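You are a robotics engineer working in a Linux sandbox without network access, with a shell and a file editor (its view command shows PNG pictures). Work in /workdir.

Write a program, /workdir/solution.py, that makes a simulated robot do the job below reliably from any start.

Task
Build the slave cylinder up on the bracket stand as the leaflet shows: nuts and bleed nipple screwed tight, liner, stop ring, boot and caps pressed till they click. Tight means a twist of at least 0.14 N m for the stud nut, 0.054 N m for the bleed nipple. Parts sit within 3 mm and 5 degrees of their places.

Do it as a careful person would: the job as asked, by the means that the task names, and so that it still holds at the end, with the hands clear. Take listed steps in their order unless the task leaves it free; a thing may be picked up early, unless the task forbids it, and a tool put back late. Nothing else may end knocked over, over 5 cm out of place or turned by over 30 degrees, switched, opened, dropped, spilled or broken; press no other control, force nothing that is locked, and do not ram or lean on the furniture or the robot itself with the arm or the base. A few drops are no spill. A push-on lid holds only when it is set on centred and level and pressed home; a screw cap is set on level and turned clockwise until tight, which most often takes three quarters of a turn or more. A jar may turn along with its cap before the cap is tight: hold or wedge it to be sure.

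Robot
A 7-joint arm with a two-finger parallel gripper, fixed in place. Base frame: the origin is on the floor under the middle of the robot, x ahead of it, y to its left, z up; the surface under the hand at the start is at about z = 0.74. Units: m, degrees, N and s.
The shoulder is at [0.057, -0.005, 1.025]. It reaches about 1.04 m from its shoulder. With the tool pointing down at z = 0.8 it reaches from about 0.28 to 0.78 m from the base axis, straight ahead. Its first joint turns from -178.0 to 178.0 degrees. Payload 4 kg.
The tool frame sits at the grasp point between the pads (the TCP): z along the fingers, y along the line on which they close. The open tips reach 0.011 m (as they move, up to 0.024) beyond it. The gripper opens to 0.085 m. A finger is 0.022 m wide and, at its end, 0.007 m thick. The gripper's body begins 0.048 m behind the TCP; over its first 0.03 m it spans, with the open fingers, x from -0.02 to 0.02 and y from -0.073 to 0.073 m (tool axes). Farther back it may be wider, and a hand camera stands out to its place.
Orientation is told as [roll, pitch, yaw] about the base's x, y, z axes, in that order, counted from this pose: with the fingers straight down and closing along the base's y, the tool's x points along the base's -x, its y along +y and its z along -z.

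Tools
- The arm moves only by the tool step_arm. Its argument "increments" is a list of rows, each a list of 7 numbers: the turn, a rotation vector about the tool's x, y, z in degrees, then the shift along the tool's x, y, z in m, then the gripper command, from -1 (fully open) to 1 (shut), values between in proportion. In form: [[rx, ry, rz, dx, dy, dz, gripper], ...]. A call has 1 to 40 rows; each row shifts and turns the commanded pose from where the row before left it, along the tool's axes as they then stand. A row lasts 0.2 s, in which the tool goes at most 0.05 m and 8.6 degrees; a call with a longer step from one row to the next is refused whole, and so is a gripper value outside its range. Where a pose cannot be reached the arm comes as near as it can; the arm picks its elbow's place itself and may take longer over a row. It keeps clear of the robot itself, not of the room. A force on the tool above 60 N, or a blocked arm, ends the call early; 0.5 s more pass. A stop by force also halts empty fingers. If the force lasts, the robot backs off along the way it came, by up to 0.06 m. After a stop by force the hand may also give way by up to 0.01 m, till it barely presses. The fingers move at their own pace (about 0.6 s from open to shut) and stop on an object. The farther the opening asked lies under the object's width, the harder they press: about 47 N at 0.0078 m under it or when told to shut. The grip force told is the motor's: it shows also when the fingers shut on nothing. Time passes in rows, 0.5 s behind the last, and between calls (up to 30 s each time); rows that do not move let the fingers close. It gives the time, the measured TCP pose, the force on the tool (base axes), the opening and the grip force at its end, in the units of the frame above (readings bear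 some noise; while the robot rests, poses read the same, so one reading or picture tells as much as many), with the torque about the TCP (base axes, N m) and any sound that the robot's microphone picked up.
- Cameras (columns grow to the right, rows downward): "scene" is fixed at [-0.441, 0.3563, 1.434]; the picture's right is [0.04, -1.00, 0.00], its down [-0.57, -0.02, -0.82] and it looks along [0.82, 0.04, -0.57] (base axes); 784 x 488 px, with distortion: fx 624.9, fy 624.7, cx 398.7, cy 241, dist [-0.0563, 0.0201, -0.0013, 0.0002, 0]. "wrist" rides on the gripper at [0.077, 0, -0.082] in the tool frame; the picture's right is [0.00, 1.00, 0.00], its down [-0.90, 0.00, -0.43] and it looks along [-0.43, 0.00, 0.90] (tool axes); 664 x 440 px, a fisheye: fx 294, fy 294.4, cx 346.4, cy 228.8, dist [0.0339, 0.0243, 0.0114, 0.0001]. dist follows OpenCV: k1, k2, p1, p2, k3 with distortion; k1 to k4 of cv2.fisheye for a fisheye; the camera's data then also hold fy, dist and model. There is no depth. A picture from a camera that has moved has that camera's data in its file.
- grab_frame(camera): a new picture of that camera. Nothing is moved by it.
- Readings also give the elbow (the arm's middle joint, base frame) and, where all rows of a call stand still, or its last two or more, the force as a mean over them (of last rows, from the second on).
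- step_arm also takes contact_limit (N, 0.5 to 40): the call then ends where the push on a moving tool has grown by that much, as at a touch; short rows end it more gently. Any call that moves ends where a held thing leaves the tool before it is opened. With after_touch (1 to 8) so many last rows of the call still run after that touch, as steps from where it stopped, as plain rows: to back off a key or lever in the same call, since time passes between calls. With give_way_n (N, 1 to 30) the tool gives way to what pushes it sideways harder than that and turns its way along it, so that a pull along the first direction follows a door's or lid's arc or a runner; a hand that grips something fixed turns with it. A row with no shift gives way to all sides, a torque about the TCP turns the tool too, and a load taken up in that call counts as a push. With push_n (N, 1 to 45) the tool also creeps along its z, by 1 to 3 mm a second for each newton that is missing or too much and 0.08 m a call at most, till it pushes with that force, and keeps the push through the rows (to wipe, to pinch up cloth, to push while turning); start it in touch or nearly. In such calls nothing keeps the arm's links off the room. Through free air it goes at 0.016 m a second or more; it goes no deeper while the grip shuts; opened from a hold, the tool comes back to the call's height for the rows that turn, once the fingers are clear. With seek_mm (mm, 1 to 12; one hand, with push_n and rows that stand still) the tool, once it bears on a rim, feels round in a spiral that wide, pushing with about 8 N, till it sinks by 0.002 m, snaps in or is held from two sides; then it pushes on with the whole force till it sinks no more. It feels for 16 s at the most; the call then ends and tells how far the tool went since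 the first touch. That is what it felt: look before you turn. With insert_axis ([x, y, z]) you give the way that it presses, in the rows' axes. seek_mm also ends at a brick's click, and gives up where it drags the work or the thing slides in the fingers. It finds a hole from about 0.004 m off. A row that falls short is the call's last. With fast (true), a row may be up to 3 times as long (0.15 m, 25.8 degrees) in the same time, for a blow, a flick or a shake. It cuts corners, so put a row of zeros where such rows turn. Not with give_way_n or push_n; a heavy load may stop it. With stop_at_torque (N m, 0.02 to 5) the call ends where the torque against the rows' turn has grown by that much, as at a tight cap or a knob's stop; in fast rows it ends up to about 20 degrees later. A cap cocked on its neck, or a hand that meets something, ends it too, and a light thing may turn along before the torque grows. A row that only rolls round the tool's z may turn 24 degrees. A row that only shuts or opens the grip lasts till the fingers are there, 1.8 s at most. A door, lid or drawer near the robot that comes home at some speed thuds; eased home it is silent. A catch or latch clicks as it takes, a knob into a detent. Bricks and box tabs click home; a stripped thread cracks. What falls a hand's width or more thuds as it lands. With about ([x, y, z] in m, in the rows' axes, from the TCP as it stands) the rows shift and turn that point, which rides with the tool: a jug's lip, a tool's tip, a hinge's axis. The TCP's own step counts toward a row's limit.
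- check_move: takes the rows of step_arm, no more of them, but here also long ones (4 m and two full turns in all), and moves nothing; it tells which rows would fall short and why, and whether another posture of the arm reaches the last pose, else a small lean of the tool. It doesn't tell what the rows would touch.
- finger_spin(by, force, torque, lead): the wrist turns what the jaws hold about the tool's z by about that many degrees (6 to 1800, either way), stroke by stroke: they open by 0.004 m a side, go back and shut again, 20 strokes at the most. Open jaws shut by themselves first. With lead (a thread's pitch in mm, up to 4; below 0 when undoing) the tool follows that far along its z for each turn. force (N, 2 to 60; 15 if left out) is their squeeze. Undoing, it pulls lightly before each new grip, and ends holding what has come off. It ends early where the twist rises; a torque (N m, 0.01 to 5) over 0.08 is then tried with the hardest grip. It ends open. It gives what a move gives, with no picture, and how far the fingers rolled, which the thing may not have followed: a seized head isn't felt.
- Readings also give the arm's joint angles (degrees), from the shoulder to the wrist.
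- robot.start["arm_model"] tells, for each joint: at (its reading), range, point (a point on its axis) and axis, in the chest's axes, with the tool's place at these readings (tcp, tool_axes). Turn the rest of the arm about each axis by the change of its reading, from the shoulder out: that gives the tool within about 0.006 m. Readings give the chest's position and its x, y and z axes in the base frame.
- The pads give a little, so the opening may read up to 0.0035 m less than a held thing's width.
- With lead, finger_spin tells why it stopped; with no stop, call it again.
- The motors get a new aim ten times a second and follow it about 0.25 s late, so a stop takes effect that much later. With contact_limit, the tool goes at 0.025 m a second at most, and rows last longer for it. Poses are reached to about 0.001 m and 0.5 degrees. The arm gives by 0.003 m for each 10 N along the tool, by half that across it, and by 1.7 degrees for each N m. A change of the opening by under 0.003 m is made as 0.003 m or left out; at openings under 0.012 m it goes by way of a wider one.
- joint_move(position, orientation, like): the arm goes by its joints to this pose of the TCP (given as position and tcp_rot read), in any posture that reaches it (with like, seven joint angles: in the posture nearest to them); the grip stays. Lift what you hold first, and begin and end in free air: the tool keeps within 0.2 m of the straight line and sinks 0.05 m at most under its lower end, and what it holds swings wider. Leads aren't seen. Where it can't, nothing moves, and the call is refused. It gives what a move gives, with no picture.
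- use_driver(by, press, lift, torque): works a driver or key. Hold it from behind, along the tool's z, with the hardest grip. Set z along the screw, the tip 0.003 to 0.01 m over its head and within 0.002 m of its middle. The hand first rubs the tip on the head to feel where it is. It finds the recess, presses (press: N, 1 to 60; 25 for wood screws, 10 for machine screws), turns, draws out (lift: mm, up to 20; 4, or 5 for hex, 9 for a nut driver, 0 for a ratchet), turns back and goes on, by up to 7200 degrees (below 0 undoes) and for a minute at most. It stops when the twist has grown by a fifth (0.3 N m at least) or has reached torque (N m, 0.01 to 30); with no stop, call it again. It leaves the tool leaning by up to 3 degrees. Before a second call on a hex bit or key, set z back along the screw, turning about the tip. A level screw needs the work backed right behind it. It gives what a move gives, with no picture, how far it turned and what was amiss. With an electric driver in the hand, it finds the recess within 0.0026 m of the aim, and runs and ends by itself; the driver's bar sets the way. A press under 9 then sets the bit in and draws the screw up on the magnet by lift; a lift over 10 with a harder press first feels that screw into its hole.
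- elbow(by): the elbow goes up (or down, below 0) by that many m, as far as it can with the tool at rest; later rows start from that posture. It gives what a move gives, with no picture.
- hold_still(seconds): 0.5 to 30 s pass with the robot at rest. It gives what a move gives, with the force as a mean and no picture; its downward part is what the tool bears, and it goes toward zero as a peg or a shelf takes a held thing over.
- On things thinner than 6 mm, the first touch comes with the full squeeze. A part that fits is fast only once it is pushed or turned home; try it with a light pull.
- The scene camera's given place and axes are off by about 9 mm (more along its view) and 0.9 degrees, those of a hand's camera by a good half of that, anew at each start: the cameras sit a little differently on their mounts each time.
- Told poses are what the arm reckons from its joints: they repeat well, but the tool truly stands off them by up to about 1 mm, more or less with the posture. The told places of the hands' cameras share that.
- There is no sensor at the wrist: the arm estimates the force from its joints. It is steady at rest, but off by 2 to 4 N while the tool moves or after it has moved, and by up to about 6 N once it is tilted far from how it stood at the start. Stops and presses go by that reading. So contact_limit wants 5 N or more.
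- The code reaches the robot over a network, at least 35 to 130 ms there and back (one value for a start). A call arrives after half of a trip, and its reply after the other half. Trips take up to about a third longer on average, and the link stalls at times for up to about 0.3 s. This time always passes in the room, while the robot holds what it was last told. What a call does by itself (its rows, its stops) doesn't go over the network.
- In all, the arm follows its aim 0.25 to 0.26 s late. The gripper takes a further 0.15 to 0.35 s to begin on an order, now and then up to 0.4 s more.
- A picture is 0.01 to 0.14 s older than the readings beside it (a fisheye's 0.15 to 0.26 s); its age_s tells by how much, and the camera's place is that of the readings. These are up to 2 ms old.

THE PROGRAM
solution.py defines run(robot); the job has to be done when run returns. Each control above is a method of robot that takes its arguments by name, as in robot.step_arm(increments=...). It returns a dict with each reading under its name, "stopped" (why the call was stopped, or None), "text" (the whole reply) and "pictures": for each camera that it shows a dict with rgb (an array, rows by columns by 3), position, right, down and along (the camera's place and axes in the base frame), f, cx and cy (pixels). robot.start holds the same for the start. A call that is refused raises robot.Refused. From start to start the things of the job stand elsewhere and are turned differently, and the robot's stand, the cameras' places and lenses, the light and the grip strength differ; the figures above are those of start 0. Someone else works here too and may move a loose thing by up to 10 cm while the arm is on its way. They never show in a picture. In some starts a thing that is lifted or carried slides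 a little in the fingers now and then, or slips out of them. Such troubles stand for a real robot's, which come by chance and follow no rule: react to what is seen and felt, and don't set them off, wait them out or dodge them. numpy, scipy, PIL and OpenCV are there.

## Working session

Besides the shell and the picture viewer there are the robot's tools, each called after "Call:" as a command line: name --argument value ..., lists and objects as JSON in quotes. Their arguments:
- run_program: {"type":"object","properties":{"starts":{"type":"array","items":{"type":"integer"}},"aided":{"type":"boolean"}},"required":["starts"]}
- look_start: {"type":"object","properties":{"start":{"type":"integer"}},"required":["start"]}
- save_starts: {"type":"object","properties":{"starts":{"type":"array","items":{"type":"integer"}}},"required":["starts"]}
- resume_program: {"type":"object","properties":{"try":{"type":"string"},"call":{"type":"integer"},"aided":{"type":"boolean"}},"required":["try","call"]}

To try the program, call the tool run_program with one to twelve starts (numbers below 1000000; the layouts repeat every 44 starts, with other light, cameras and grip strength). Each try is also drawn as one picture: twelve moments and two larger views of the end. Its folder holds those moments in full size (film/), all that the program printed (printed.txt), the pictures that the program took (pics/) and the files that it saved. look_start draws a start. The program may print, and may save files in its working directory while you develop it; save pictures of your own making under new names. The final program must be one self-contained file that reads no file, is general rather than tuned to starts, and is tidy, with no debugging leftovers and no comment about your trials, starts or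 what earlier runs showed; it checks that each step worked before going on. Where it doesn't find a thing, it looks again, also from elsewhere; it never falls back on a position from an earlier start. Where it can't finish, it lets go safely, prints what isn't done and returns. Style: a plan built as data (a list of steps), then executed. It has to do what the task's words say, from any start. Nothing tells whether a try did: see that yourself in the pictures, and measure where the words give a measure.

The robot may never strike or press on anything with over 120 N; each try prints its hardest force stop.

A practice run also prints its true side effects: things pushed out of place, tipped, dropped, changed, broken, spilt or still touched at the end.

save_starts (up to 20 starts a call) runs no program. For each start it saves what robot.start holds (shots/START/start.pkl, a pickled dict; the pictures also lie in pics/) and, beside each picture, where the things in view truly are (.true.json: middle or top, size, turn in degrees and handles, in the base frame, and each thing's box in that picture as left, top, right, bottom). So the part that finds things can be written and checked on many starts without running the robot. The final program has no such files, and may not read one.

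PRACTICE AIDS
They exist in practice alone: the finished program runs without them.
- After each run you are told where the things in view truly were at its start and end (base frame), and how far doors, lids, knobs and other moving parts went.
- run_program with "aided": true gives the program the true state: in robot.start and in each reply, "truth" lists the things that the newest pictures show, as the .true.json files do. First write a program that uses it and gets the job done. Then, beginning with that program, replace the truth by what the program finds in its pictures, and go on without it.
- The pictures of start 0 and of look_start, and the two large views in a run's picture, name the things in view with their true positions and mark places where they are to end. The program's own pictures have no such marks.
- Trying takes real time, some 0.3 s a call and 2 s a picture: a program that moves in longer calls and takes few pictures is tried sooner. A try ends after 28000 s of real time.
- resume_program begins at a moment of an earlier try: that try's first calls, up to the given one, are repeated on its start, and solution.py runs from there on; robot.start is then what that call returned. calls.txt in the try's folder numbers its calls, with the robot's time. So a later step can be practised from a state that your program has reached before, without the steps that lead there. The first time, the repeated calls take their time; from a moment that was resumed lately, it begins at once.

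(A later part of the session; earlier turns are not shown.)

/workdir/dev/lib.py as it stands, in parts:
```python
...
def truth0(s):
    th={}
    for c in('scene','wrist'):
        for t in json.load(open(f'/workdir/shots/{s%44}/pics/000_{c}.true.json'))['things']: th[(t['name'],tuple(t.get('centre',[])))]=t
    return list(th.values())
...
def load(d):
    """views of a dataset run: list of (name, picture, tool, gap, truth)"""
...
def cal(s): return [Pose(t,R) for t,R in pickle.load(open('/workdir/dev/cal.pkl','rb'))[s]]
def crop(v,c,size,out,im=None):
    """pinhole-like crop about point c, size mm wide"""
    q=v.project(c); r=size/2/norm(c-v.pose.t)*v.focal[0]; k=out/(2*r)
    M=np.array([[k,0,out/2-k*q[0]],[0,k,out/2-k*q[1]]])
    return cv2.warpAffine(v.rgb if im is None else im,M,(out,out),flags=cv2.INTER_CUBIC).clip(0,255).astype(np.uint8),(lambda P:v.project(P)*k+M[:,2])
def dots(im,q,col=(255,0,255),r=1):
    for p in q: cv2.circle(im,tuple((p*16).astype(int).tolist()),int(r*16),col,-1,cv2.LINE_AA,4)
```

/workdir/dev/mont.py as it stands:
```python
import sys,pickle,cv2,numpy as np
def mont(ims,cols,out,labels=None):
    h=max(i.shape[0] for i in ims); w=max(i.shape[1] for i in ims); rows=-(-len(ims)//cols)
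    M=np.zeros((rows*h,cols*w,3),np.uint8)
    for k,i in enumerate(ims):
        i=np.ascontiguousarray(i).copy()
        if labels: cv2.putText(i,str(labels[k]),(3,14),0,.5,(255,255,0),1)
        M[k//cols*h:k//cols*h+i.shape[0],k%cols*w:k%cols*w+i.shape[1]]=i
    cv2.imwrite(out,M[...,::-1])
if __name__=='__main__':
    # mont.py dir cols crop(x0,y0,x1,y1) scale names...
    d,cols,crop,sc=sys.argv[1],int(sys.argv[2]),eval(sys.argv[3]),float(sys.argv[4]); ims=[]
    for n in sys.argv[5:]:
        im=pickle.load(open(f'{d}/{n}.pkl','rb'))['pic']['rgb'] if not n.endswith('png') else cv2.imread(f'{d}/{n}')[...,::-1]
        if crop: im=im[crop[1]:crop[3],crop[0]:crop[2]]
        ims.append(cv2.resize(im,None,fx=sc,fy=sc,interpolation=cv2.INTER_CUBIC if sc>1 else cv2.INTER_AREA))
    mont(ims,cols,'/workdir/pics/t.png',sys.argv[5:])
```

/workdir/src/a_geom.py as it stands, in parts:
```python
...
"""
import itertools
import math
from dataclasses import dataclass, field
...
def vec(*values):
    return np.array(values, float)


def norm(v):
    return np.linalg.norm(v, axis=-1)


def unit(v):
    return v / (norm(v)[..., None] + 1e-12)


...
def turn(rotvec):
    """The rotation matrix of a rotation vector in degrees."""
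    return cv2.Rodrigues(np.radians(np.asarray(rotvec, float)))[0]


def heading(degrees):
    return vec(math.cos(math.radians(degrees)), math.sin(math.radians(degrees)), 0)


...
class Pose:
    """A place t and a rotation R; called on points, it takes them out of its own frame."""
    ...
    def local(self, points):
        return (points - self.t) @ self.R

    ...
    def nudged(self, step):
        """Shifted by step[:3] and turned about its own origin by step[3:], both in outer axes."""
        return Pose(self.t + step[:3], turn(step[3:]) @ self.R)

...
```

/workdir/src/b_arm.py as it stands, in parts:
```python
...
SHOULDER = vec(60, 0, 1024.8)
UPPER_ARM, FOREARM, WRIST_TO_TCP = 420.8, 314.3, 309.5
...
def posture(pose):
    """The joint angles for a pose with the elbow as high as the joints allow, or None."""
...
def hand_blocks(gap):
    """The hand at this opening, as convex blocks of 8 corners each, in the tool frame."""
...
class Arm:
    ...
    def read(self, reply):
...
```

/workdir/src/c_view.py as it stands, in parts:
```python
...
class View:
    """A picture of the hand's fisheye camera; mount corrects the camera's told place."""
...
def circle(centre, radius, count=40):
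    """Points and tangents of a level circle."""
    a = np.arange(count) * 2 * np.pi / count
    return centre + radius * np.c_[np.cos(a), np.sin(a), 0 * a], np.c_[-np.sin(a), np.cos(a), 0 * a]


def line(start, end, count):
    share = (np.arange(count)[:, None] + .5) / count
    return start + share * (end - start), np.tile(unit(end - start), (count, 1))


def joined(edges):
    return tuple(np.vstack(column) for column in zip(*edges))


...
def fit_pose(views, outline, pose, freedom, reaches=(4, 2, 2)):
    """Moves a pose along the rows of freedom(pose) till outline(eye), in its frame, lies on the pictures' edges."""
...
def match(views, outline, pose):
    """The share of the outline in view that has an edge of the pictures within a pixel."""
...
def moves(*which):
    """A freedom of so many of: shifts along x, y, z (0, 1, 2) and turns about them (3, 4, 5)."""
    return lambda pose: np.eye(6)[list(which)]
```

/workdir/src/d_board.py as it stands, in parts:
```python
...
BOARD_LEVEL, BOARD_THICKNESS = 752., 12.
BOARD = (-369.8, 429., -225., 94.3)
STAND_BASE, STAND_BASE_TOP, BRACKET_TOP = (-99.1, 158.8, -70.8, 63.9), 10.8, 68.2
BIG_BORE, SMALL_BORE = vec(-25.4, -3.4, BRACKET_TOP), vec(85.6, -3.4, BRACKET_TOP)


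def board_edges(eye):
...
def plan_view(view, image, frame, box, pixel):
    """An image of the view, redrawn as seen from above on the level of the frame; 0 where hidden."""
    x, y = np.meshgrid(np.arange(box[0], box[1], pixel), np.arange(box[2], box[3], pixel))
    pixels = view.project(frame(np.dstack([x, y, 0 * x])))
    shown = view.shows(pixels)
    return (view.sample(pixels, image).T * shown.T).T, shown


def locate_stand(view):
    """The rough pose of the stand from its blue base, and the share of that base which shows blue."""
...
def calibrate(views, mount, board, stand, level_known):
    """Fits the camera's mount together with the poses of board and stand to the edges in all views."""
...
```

View /workdir/pics/t.png

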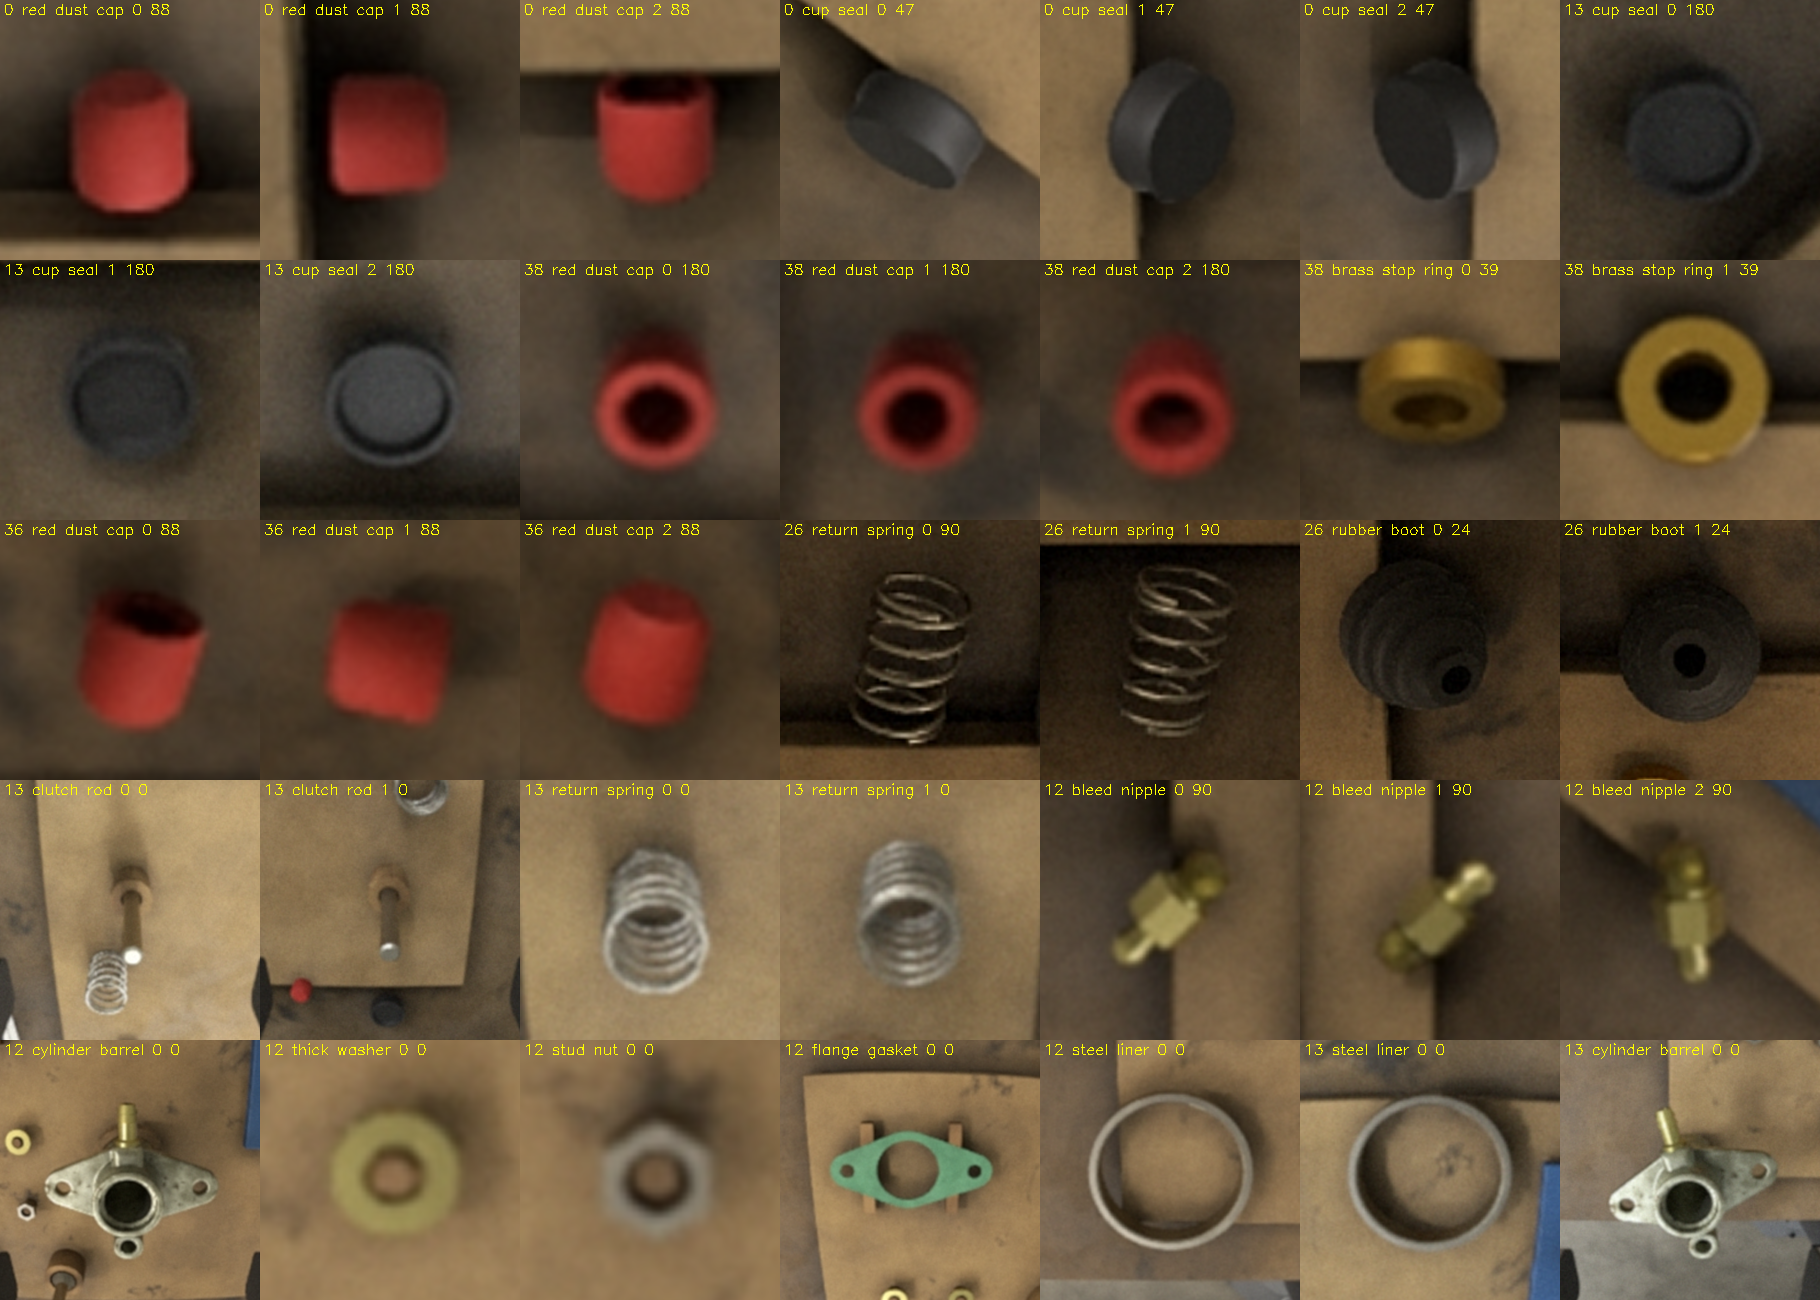

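```bash
cd /workdir/dev; cat > g2.py <<'E'
from lib import *
# big crops with mm grid on the part's mid plane, start 3
def old(n):
    e=pickle.load(open(f'/workdir/runs/009_start3/{n}.pkl','rb')); return e
print({k:type(v) for k,v in old('k0').items()})
E
python3 g2.py; python3 - <<'E'
import pickle,numpy as np
e=pickle.load(open('/workdir/runs/009_start3/k0.pkl','rb'))
for k,v in e.items(): print(k, v.keys() if isinstance(v,dict) else v)
E
ls ../runs/007_start3 ../runs/017_start3 ../runs/006_start3 ../runs/008_start3 | tr '\n' ' '; ls ../pics
```

```text
{'pic': <class 'dict'>, 'p': <class 'numpy.ndarray'>, 'R': <class 'numpy.ndarray'>, 'o': <class 'dict'>, 'truth': <class 'NoneType'>}
pic dict_keys(['position', 'right', 'down', 'along', 'f', 'cx', 'cy', 'fy', 'dist', 'model', 'age_s', 'rgb'])
p [0.3182 0.3183 1.0497]
R [[ 7.04633137e-01  7.09567509e-01 -2.46825014e-03]
 [ 7.09569656e-01 -7.04635298e-01 -8.61397361e-06]
 [-1.74532837e-03 -1.74532571e-03 -9.99996954e-01]]
o dict_keys(['stopped', 'text', 't', 'position', 'tcp_rot', 'ft_force', 'mean force', 'ft_torque', 'finger_gap', 'grasp_force', 'joint angles', 'elbow', "joints allow a turn about the tool's z of", 'chest position', 'chest axes'])
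truth None
../runs/006_start3: c0.pkl c1.pkl c10.pkl c11.pkl c12.pkl c13.pkl c14.pkl c15.pkl c16.pkl c17.pkl c18.pkl c19.pkl c2.pkl c3.pkl c4.pkl c5.pkl c6.pkl c7.pkl c8.pkl c9.pkl calls.txt film film.png l0.pkl l1.pkl l2.pkl l3.pkl l4.pkl l5.pkl l6.pkl l7.pkl l8.pkl pics printed.txt solution.py  ../runs/007_start3: calls.txt film film.png g-0.5.pkl g0.5.pkl g0.75.pkl g0.pkl g1.pkl g85.pkl k0.pkl k1.pkl k10.pkl k11.pkl k12.pkl k13.pkl k14.pkl k15.pkl k16.pkl k17.pkl k18.pkl k19.pkl k2.pkl k20.pkl k21.pkl k22.pkl k23.pkl k24.pkl k25.pkl k26.pkl k27.pkl k28.pkl k29.pkl k3.pkl k30.pkl k31.pkl k32.pkl k33.pkl k4.pkl k5.pkl k6.pkl k7.pkl k8.pkl k9.pkl pics printed.txt solution.py touch.pkl  ../runs/008_start3: calls.txt film film.png pics printed.txt solution.py  ../runs/017_start3: calls.txt film film.png pics piston_a.pkl piston_b.pkl piston_c.pkl piston_e.pkl printed.txt ring_a.pkl ring_b.pkl ring_c.pkl ring_e.pkl ring_f.pkl seal_a.pkl seal_b.pkl seal_c.pkl seal_e.pkl solution.py spring_a.pkl spring_b.pkl spring_c.pkl spring_e.pkl leaf0.png
leaf1.png
leaf2.png
m0.png
m1.png
t.png
t1.png
t2.png
```

View /workdir/pics/leaf2.png

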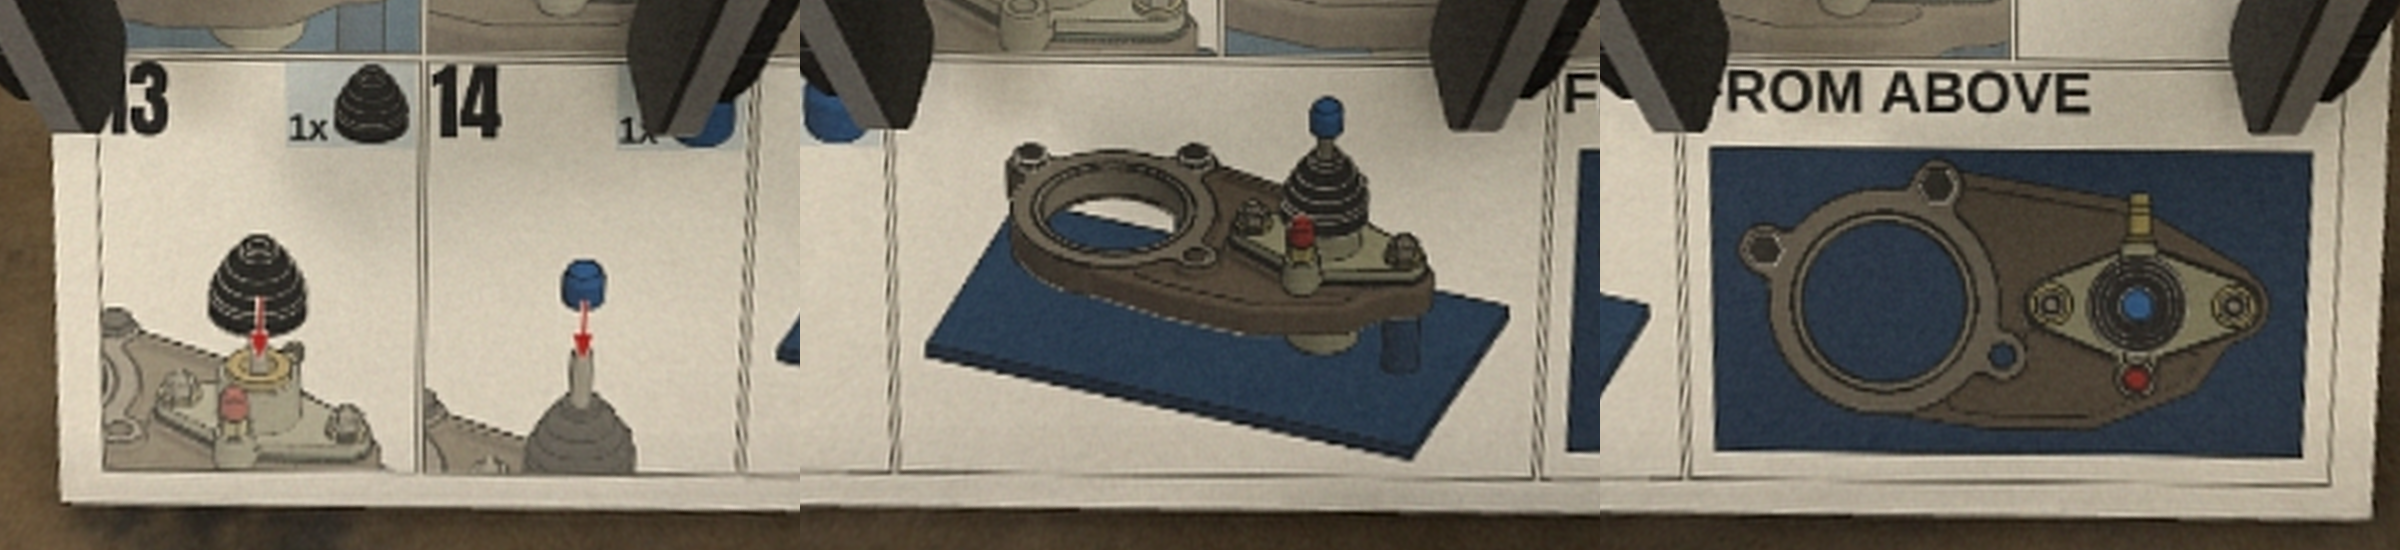

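```bash
cd /workdir; cat > src/e_shape.py <<'E'
# ---------------------------------------------------------------- shapes of the parts

def polygon(corners, spacing=2.):
    corners = vec(*corners)
    return joined([line(a, b, max(1, round(norm(b - a) / spacing))) for a, b in zip(corners, np.roll(corners, -1, 0))])


def hexagon(width, foot, top):
    """The edges of a hexagonal prism with flats toward y."""
    corners = [heading(a) * width / math.sqrt(3) for a in range(0, 360, 60)]
    return joined([polygon(corners + Z * level) for level in (foot, top)]
                  + [line(c + Z * foot, c + Z * top, round((top - foot) / 2)) for c in corners])


def flange(level, middle, ends):
    """The outline of the two-bolt flange with its holes; middle and ends are the radii of its curves."""
    rounds = [circle(Z * level, middle, 90)[0]] + [circle(vec(x, 0, level), ends, 30)[0] for x in STUDS]
    hull = cv2.convexHull(np.vstack(rounds)[:, :2].astype(np.float32))[:, 0]
    return joined([polygon([(x, y, level) for x, y in hull])] + [circle(vec(x, 0, level), 4.6, 14) for x in STUDS])


def helix(radius, heights):
    """A wire that rises by the given heights, a turn to each."""
    turns = np.arange(0, len(heights) - 1, 1 / 30)
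    a = 2 * np.pi * turns
    points = np.c_[radius * np.cos(a), radius * np.sin(a), np.interp(turns, range(len(heights)), heights)]
    return points, unit(np.gradient(points, axis=0))


class Shape:
    """A body whose section (radius, height above its foot) is turned about z, with further edge lines.

    Its frame lies on the axis at half its height. Core is a stretch (radius, from, to) that hides
    what is behind it without showing edges; wire is the radius of the lines, where they are wires.
    """

    def __init__(self, height, section=(), lines=None, core=None, wire=0.):
        self.height, self.wire = height, wire
        middle = vec(0, height / 2)
        self.lines = (lines[0] - Z * height / 2, lines[1]) if lines else (np.zeros((0, 3)),) * 2
        corners = vec(*section).reshape(-1, 2) - middle
        self.radius = max([*corners[:, 0], *norm(self.lines[0][:, :2])]) + wire
        solid = np.zeros((round(height * 4) + 9, round(self.radius * 4) + 9), np.uint8)
        for outline in [corners] * bool(section) + ([vec((0, core[1]), core[:2], core[::2], (0, core[2])) - middle] if core else []):
            cv2.fillPoly(solid, [(4 * (outline + middle + (0, 1))).round().astype(np.int32)], 1)
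        self.solid = cv2.erode(solid, np.ones((3, 3))) > 0
        along = unit(np.roll(corners, -1, 0) - corners)
        normals = along[:, ::-1] * (1, -1)
        rims, sides = [np.zeros((0, 7))], [np.zeros((0, 4))]
        for k, (corner, following) in enumerate(zip(corners, np.roll(corners, -1, 0))):
            if corner[0] > 0:
                count = max(14, round(corner[0] * 3))
                rims.append([(*corner, a, *normals[k - 1], *normals[k]) for a in np.arange(count) * 2 * np.pi / count])
            count = round(abs(following[1] - corner[1]) / 1.8)
            if normals[k, 0] > 0 and count:
                sides.append([(*point, *normals[k]) for point in line(corner, following, count)[0]])
        self.rims, self.sides = np.vstack(rims).T, np.vstack(sides).T

    def outline(self, eye):
        """The points and tangents of the edges that show from eye."""
        distance, toward = norm(eye[:2]) + 1e-6, math.atan2(eye[1], eye[0])
        r, h, a, r1, h1, r2, h2 = self.rims
        out, up = distance * np.cos(a - toward) - r, eye[2] - h
        first, second = r1 * out + h1 * up > 0, r2 * out + h2 * up > 0
        shown = (first != second) | (first & (r1 * r2 + h1 * h2 < .75))
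        r, h, a = r[shown], h[shown], a[shown]
        edges = [(np.c_[r * np.cos(a), r * np.sin(a), h], np.c_[-np.sin(a), np.cos(a), 0 * a])]
        r, h, out, up = self.sides
        cosine = (r - up * (eye[2] - h) / out) / distance
        r, h, out, up, cosine = (column[abs(cosine) < 1] for column in (r, h, out, up, cosine))
        for a in (toward + np.arccos(cosine), toward - np.arccos(cosine)):
            edges.append((np.c_[r * np.cos(a), r * np.sin(a), h], np.c_[-up * np.cos(a), -up * np.sin(a), out]))
        points, tangents = self.lines
        aside = self.wire * unit(np.cross(tangents, eye - points))
        edges += [(points + aside, tangents), (points - aside, tangents)][:1 + bool(self.wire)]
        points, tangents = joined(edges)
        way = points[:, None] + unit(eye - points)[:, None] * np.geomspace(.8, 1.5 * self.radius + self.height / 2, 14)[:, None]
        rows = np.clip(4 * way[..., 2] + 2 * self.height + 4.5, 0, len(self.solid) - 1).astype(int)
        columns = np.minimum(4 * norm(way[..., :2]) + .5, self.solid.shape[1] - 1).astype(int)
        shown = ~self.solid[rows, columns].any(1)
        return points[shown], tangents[shown]
E
cat > dev/shapes.py <<'E'
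STUDS=(42.,-38.)
SEC=dict(
 piston=(26,[(0,0),(12.4,0),(12.4,26),(7,26),(4.5,22),(4.5,14),(0,14)]),
 seal=(10,[(0,3),(10.6,3),(10.6,0),(12.5,0),(12.2,10),(0,10)]),
 ring=(9,[(7.5,0),(14.5,0),(14.5,9),(7.5,9)]),
 cap=(12,[(0,9),(4,9),(4,0),(6.5,0),(6.2,10.5),(5,12),(0,12)]),
 tip=(16,[(0,10),(4.3,10),(4.3,0),(8,0),(7.7,14),(6,16),(0,16)]),
 boot=(36,[(18.5,0),(22,0),(22,8),(20.5,9),(20,15),(18,16),(17,22),(15,23),(13,29),(8.5,32),(8.5,36),(4.5,36),(4.5,30),(18.5,10)]),
 nipple=(28,[(0,0),(3,0),(4.5,2),(4.5,10),(3,18),(3,22),(3.7,24),(3.3,26.5),(1.8,28),(0,28)]),
)
E
cd dev; cat >> lib.py <<'E'
def load3(names,d='/workdir/runs/009_start3'):
    out=[]
    for n in names:
        e=pickle.load(open(f'{d}/{n}.pkl','rb')); out.append((n,e['pic'],Pose(e['p']*1000,e['R']),e['o']['finger_gap']*1000,None))
    return out
E
cat > g3.py <<'E'
from lib import *
exec(open('shapes.py').read())
V=[View(p,t,g,Pose()) for _,p,t,g,_ in load3([f'k{i}' for i in range(9)])]
st,_=locate_stand(V[0]); m,b,st=calibrate(V,Pose(),st,st,False); print(m.t,b.t)
res=pickle.load(open('cal.pkl','rb')); res[3]=[(p.t,p.R) for p in (m,b,st)]; pickle.dump(res,open('cal.pkl','wb'))
th={t['name']:t for t in truth0(3)}
ims=[]
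for key,name,pic in [('piston','cylinder piston','pis'),('seal','cup seal','seal'),('cap','red dust cap','cap'),('tip','blue rod tip','tip'),('boot','rubber boot','boot'),('ring','brass stop ring','nip')]:
    sh=Shape(*SEC[key]); V=[View(p,t,g,m) for _,p,t,g,_ in load3([pic+str(i) for i in range(3)])]
    c=vec(*th[name]['centre'])*1000; c[2]=(740 if key=='cap' else 752)+sh.height/2
    P=fit_pose(V,sh.outline,Pose(c),moves(0,1),(3,2,2)); print(key,P.t-c,match(V,sh.outline,P))
    for v in V[1:]:
        im,pr=crop(v,P.t,max(sh.radius*2,sh.height)*1.45,460); dots(im,pr(P(sh.outline(P.local(v.pose.t))[0])),r=1.2); ims.append(im)
mont(ims,4,'/workdir/pics/t.png')
E
python3 g3.py
```

```text
[-2.7  -0.04 -7.85] [388.71 388.83 751.96]
piston [-0.55  0.3   0.  ] 0.5102040816326531
seal [-0.5  -0.02  0.  ] 0.5276381909547738
cap [-0.93 -0.08  0.  ] 0.5971223021582733
tip [ 0.2  -0.05  0.  ] 0.5
boot [-0.61 -0.2   0.  ] 0.3631336405529954
ring [0.07 0.16 0.  ] 0.495114006514658
```

View /workdir/pics/t.png

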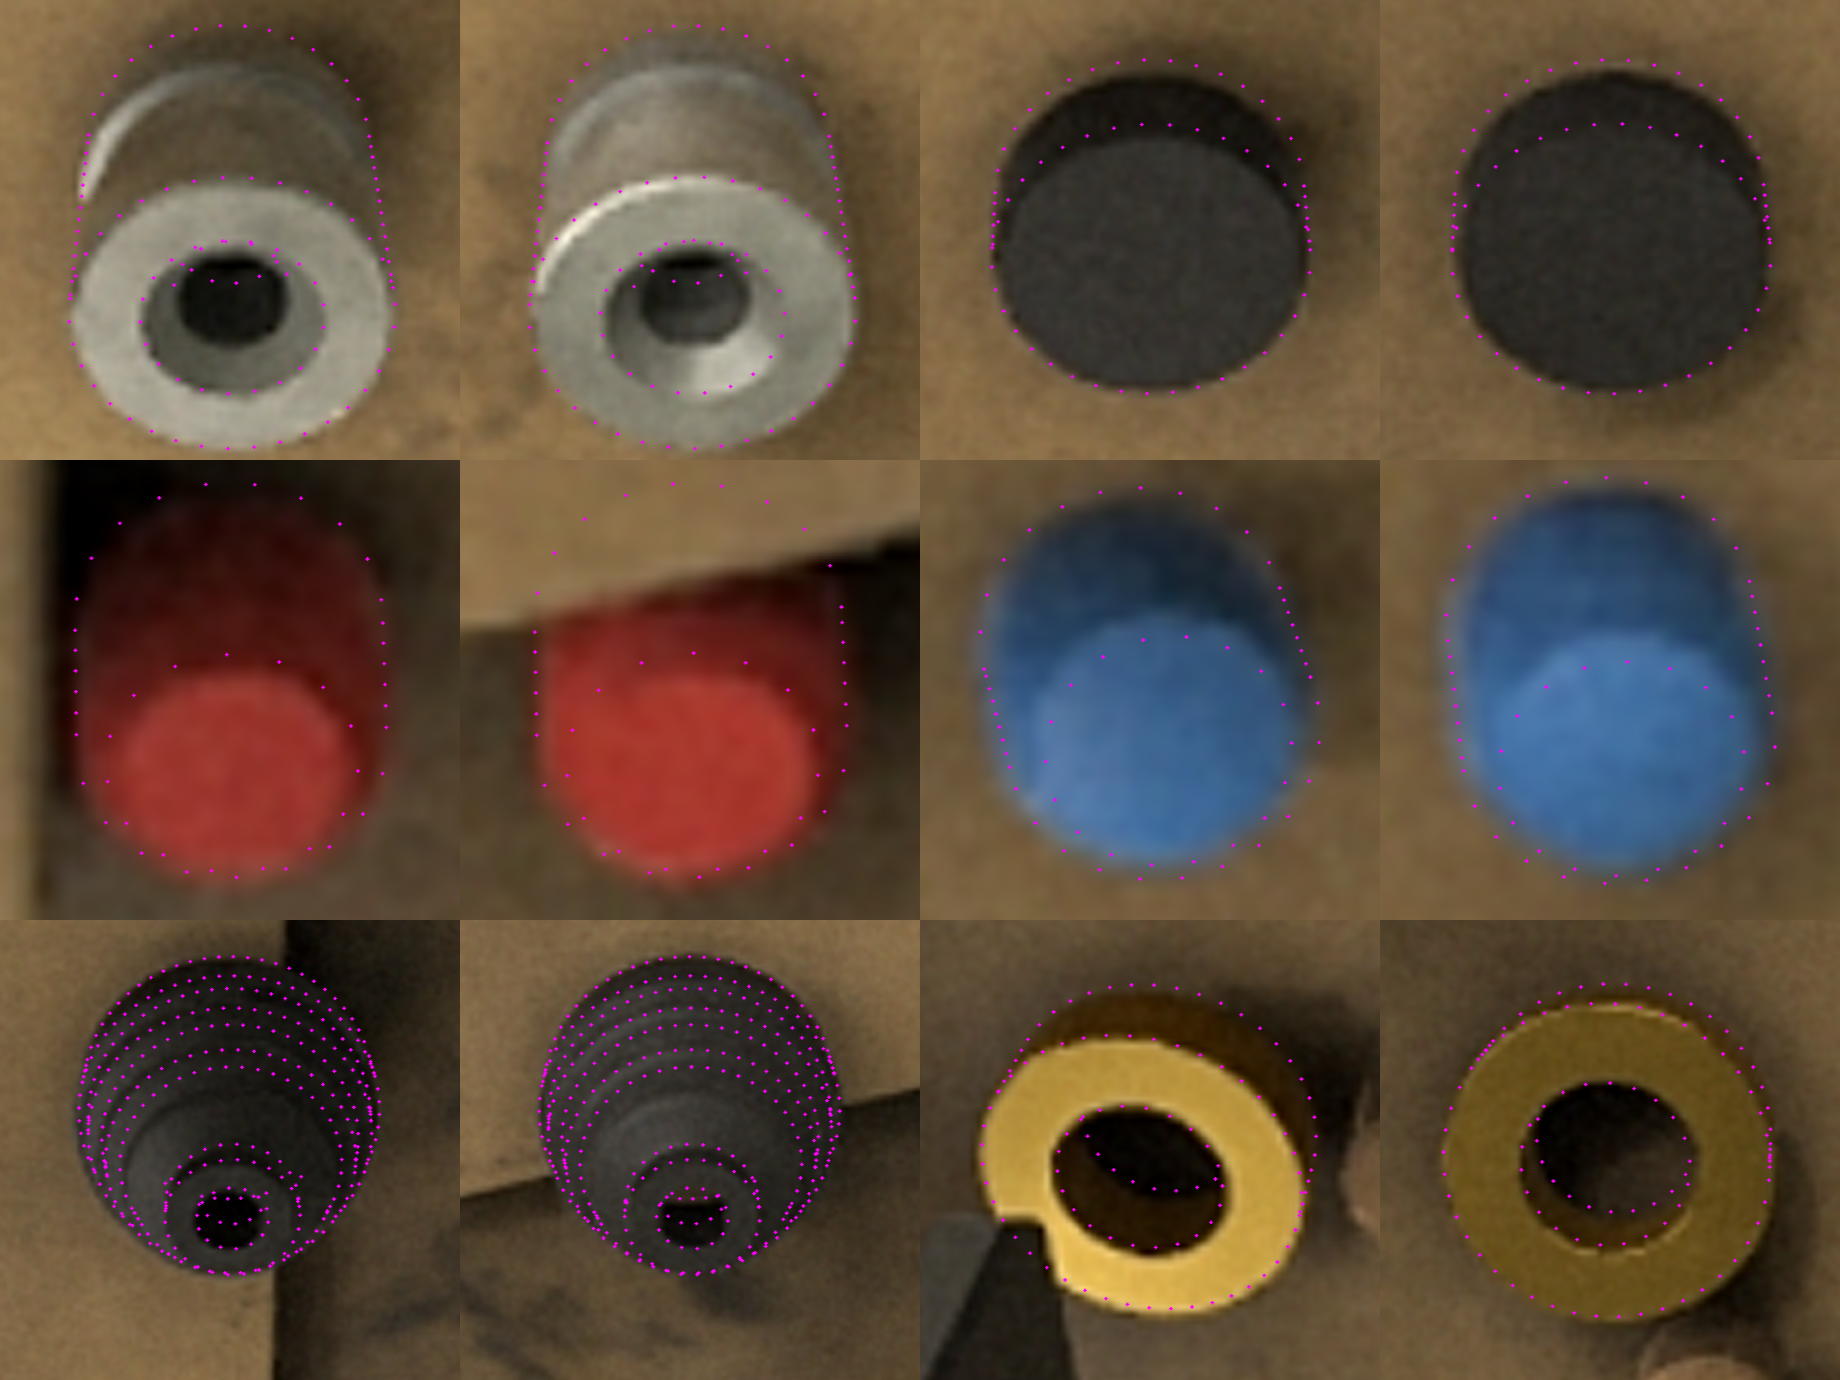

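```bash
cd /workdir; cat > src/f_room.py <<'E'
# ---------------------------------------------------------------- room for the hand

def prism(frame, x, y, top, radius=0., half_x=0., half_y=0., slope=0.):
    """An upright obstacle with a rounded box for its plan; with slope, its top rises from the table along y."""
    return (*frame((x, y, top)), *unit(frame.x[:2]), radius, half_x, half_y, slope)


def slab(frame, x0, x1, y0, y1, top):
    return prism(frame, (x0 + x1) / 2, (y0 + y1) / 2, top, 0, (x1 - x0) / 2, (y1 - y0) / 2)


def distances(points, prisms):
    """How far each point lies beside and above each prism."""
    x, y, top, cos, sin, radius, half_x, half_y, slope = np.asarray(prisms, np.float32).T[:, :, None]
    px, py, pz = np.asarray(points, np.float32).reshape(-1, 3).T
    along, across = (px - x) * cos + (py - y) * sin, (py - y) * cos - (px - x) * sin
    a, b = abs(along) - half_x, abs(across) - half_y
    beside = np.hypot(np.maximum(a, 0), np.maximum(b, 0)) + np.minimum(np.maximum(a, b), 0) - radius
    above = pz - top
    if slope.any():
        on_slope = (pz - BOARD_LEVEL + BOARD_THICKNESS - slope * (across + half_y)) / np.hypot(1, slope)
        above = np.where(slope > 0, np.maximum(above, on_slope), above)
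    return beside, above


@functools.lru_cache(60)
def hand_balls(gap):
    """Points on the hand's faces, and the margin that each needs for the spaces between them."""
    points, margins = [], []
    for number, block in enumerate(hand_blocks(gap)):
        spacing, margin = (3.5, 0) if number in (0, 1, 4, 5) else (7, 1) if number < 9 else (14, 6)
        cube = block.reshape(2, 2, 2, 3)
        counts = [math.ceil(norm(np.diff(cube, axis=k)).max() / spacing) + 1 for k in range(3)]
        shares = np.stack(np.meshgrid(*(np.linspace(0, 1, n) for n in counts)), -1).reshape(-1, 3)
        shares = shares[((shares == 0) | (shares == 1)).any(1)]
        points.append(np.einsum('na,nb,nc,abcd->nd', *(np.c_[1 - s, s] for s in shares.T), cube))
        margins.append(np.full(len(shares), margin))
    return np.vstack(points), np.concatenate(margins)


def clearance(tool, gap, prisms, load=None, enough=25.):
    """The least distance of the hand from the prisms; load is a held thing's (points in the tool frame, radius)."""
    points, margins = hand_balls(round(gap))
    if load:
        points, margins = np.vstack([points, load[0]]), np.r_[margins, np.full(len(load[0]), load[1])]
    points, least = tool(points), enough
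    tops = np.array([p[2] for p in prisms])
    for low, high in ((-np.inf, 20), (20, 125), (125, np.inf)):
        near = points[:, 2] - margins < BOARD_LEVEL + high + least
        if near.any():
            middle = points[near].mean(0)
            reach = norm(points[near] - middle).max() + margins.max() + least
            group = np.asarray(prisms)[(tops > BOARD_LEVEL + low) & (tops <= BOARD_LEVEL + high)
                                       & (distances(middle, prisms)[0][:, 0] < reach)]
            if len(group):
                least = min(least, (np.maximum(*distances(points[near], group)) - margins[near]).min())
    return least


def between(start, end, share):
    spin = Rotation.from_matrix(end.R @ start.R.T).as_rotvec(degrees=True)
    return start.nudged(share * np.r_[end.t - start.t, spin])


def raised(pose, height):
    """The pose lifted to at least this height, and drawn toward or away from the shoulder to stay in reach."""
    lifted = pose + Z * max(0, height - pose.t[2])
    outward = unit((pose.t - WRIST_TO_TCP * pose.z - SHOULDER) * (1, 1, 0))
    for shift in (0, -15, 15, -30, 30, -50, 50, -75, 75, -110, 110):
        if posture(lifted + outward * shift) is not None:
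            return lifted + outward * shift
    return None


def board_prisms(board):
    """The bench, the wall beside it, the board and the holders on it, and the spanner."""
    return [slab(board, -900, 900, -900, 900, -BOARD_THICKNESS), slab(board, 660, 900, -900, 900, 900),
            slab(board, *BOARD, 0),
            *(prism(board, x, 35, 7.7, 0, 4.5, 29) for x in (-333, -277)),
            *(prism(board, x, y, 7.7, 6) for x in (-315, -265) for y in (-65, -120)),
            prism(board, -185, -80, 30, 24), prism(board, -240, -180, 30, 18), prism(board, -240, -180, 121, 10, 35),
            prism(board, 219, -110, 10, 11), prism(board, 219, 43, 12, 7.5), prism(board, 355, 45, 15, 10)]


def stand_prisms(stand):
    """The stand with its bracket, bolt heads and studs."""
    return [slab(stand, *STAND_BASE, STAND_BASE_TOP), prism(stand, *BIG_BORE, 51),
            prism(stand, 60, 0, BRACKET_TOP, 45, 42), prism(stand, -77, 20, 74, 14), prism(stand, -2, 50, 74, 14),
            *(prism(stand, SMALL_BORE[0] + x, SMALL_BORE[1], STUD_TOP, 4) for x in STUDS)]


def locate_leaflet(views, board):
    """The prism of the leaflet, which leans back from a foot line behind the board."""
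    box, pixel = (-560, 620, 104, 300), 3
    table, white, shown = board * Pose(-Z * BOARD_THICKNESS), 0, 0
    for view in views:
        colours, seen = plan_view(view, view.tones, table, box, pixel)
        white, shown = white + seen * ((colours[..., 2] > .2) & (colours[..., 1] > .2)), shown + seen
    sheet = cv2.morphologyEx((white > .6 * shown).astype(np.uint8), cv2.MORPH_CLOSE, np.ones((5, 9)))
    count, labels, stats, _ = cv2.connectedComponentsWithStats(sheet)
    if count < 2:
        return slab(board, -560, 620, 300, 500, 240)
    sheet = labels == 1 + stats[1:, cv2.CC_STAT_AREA].argmax()
    columns = np.flatnonzero(sheet.any(0))
    front = np.c_[columns, sheet.argmax(0)[columns]] * pixel + box[::2]
    best = None
    for yaw in np.arange(-30, 30.1, .5):
        along, across = (front @ turn(Z * yaw)[:2, :2]).T
        foot = np.percentile(across, 5)
        on_line = abs(across - foot) < 4
        if best is None or on_line.sum() > best[0]:
            best = on_line.sum(), yaw, foot, along[across < foot + 25]
    _, yaw, foot, along = best
    return prism(board * Pose(R=turn(Z * yaw)), (along.min() + along.max()) / 2, foot + 97, 240, 0, np.ptp(along) / 2 + 12, 100, 1.5)
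E
python3 - <<'E'
s=open('/workdir/src/a_geom.py').read().replace("import itertools\n","import functools\nimport itertools\n"); open('/workdir/src/a_geom.py','w').write(s)
s=open('/workdir/src/d_board.py').read().replace("vec(85.6, -3.4, BRACKET_TOP)\n","vec(85.6, -3.4, BRACKET_TOP)\nSTUDS, STUD_TOP = (42., -38.), 90.\n"); open('/workdir/src/d_board.py','w').write(s)
E
cd dev; cat >> lib.py <<'E'
def draw_prisms(im,pr,prisms,foot=752,col=(255,0,255)):
    for x,y,top,c,s,r,a,b,sl in prisms:
        if a>600 or b>600: continue
        A=np.arange(0,361,10); P=np.array([heading(k)*r+vec(a*np.sign(math.cos(math.radians(k+1))),b*np.sign(math.sin(math.radians(k+1))),0) for k in A])
        P=np.vstack([np.linspace(p,q,8) for p,q in zip(P,np.roll(P,-1,0))])
        z=np.minimum(top,740+sl*(P[:,1]+b)) if sl else top
        W=P@np.array([[c,s,0],[-s,c,0],[0,0,1]])+(x,y,0); W[:,2]=z
        cv2.polylines(im,[(pr(W)*16).astype(np.int32)],False,col,1,cv2.LINE_AA,4)
E
cat > g4.py <<'E'
from lib import *
m,b,st=cal(3); ims=[]
for (n,p,t,g,_),c,size in zip(load3(['k6','k1','k7','k3']),[(-250,-70,20),(-250,-70,20),(30,0,50),(280,-30,0)],[330,330,330,330]):
    v=View(p,t,g,m); im,pr=crop(v,b(c),size,800); draw_prisms(im,pr,board_prisms(b)+stand_prisms(st)); ims.append(im)
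mont(ims,2,'/workdir/pics/t.png')
E
python3 g4.py
```

```text
(no output)
```

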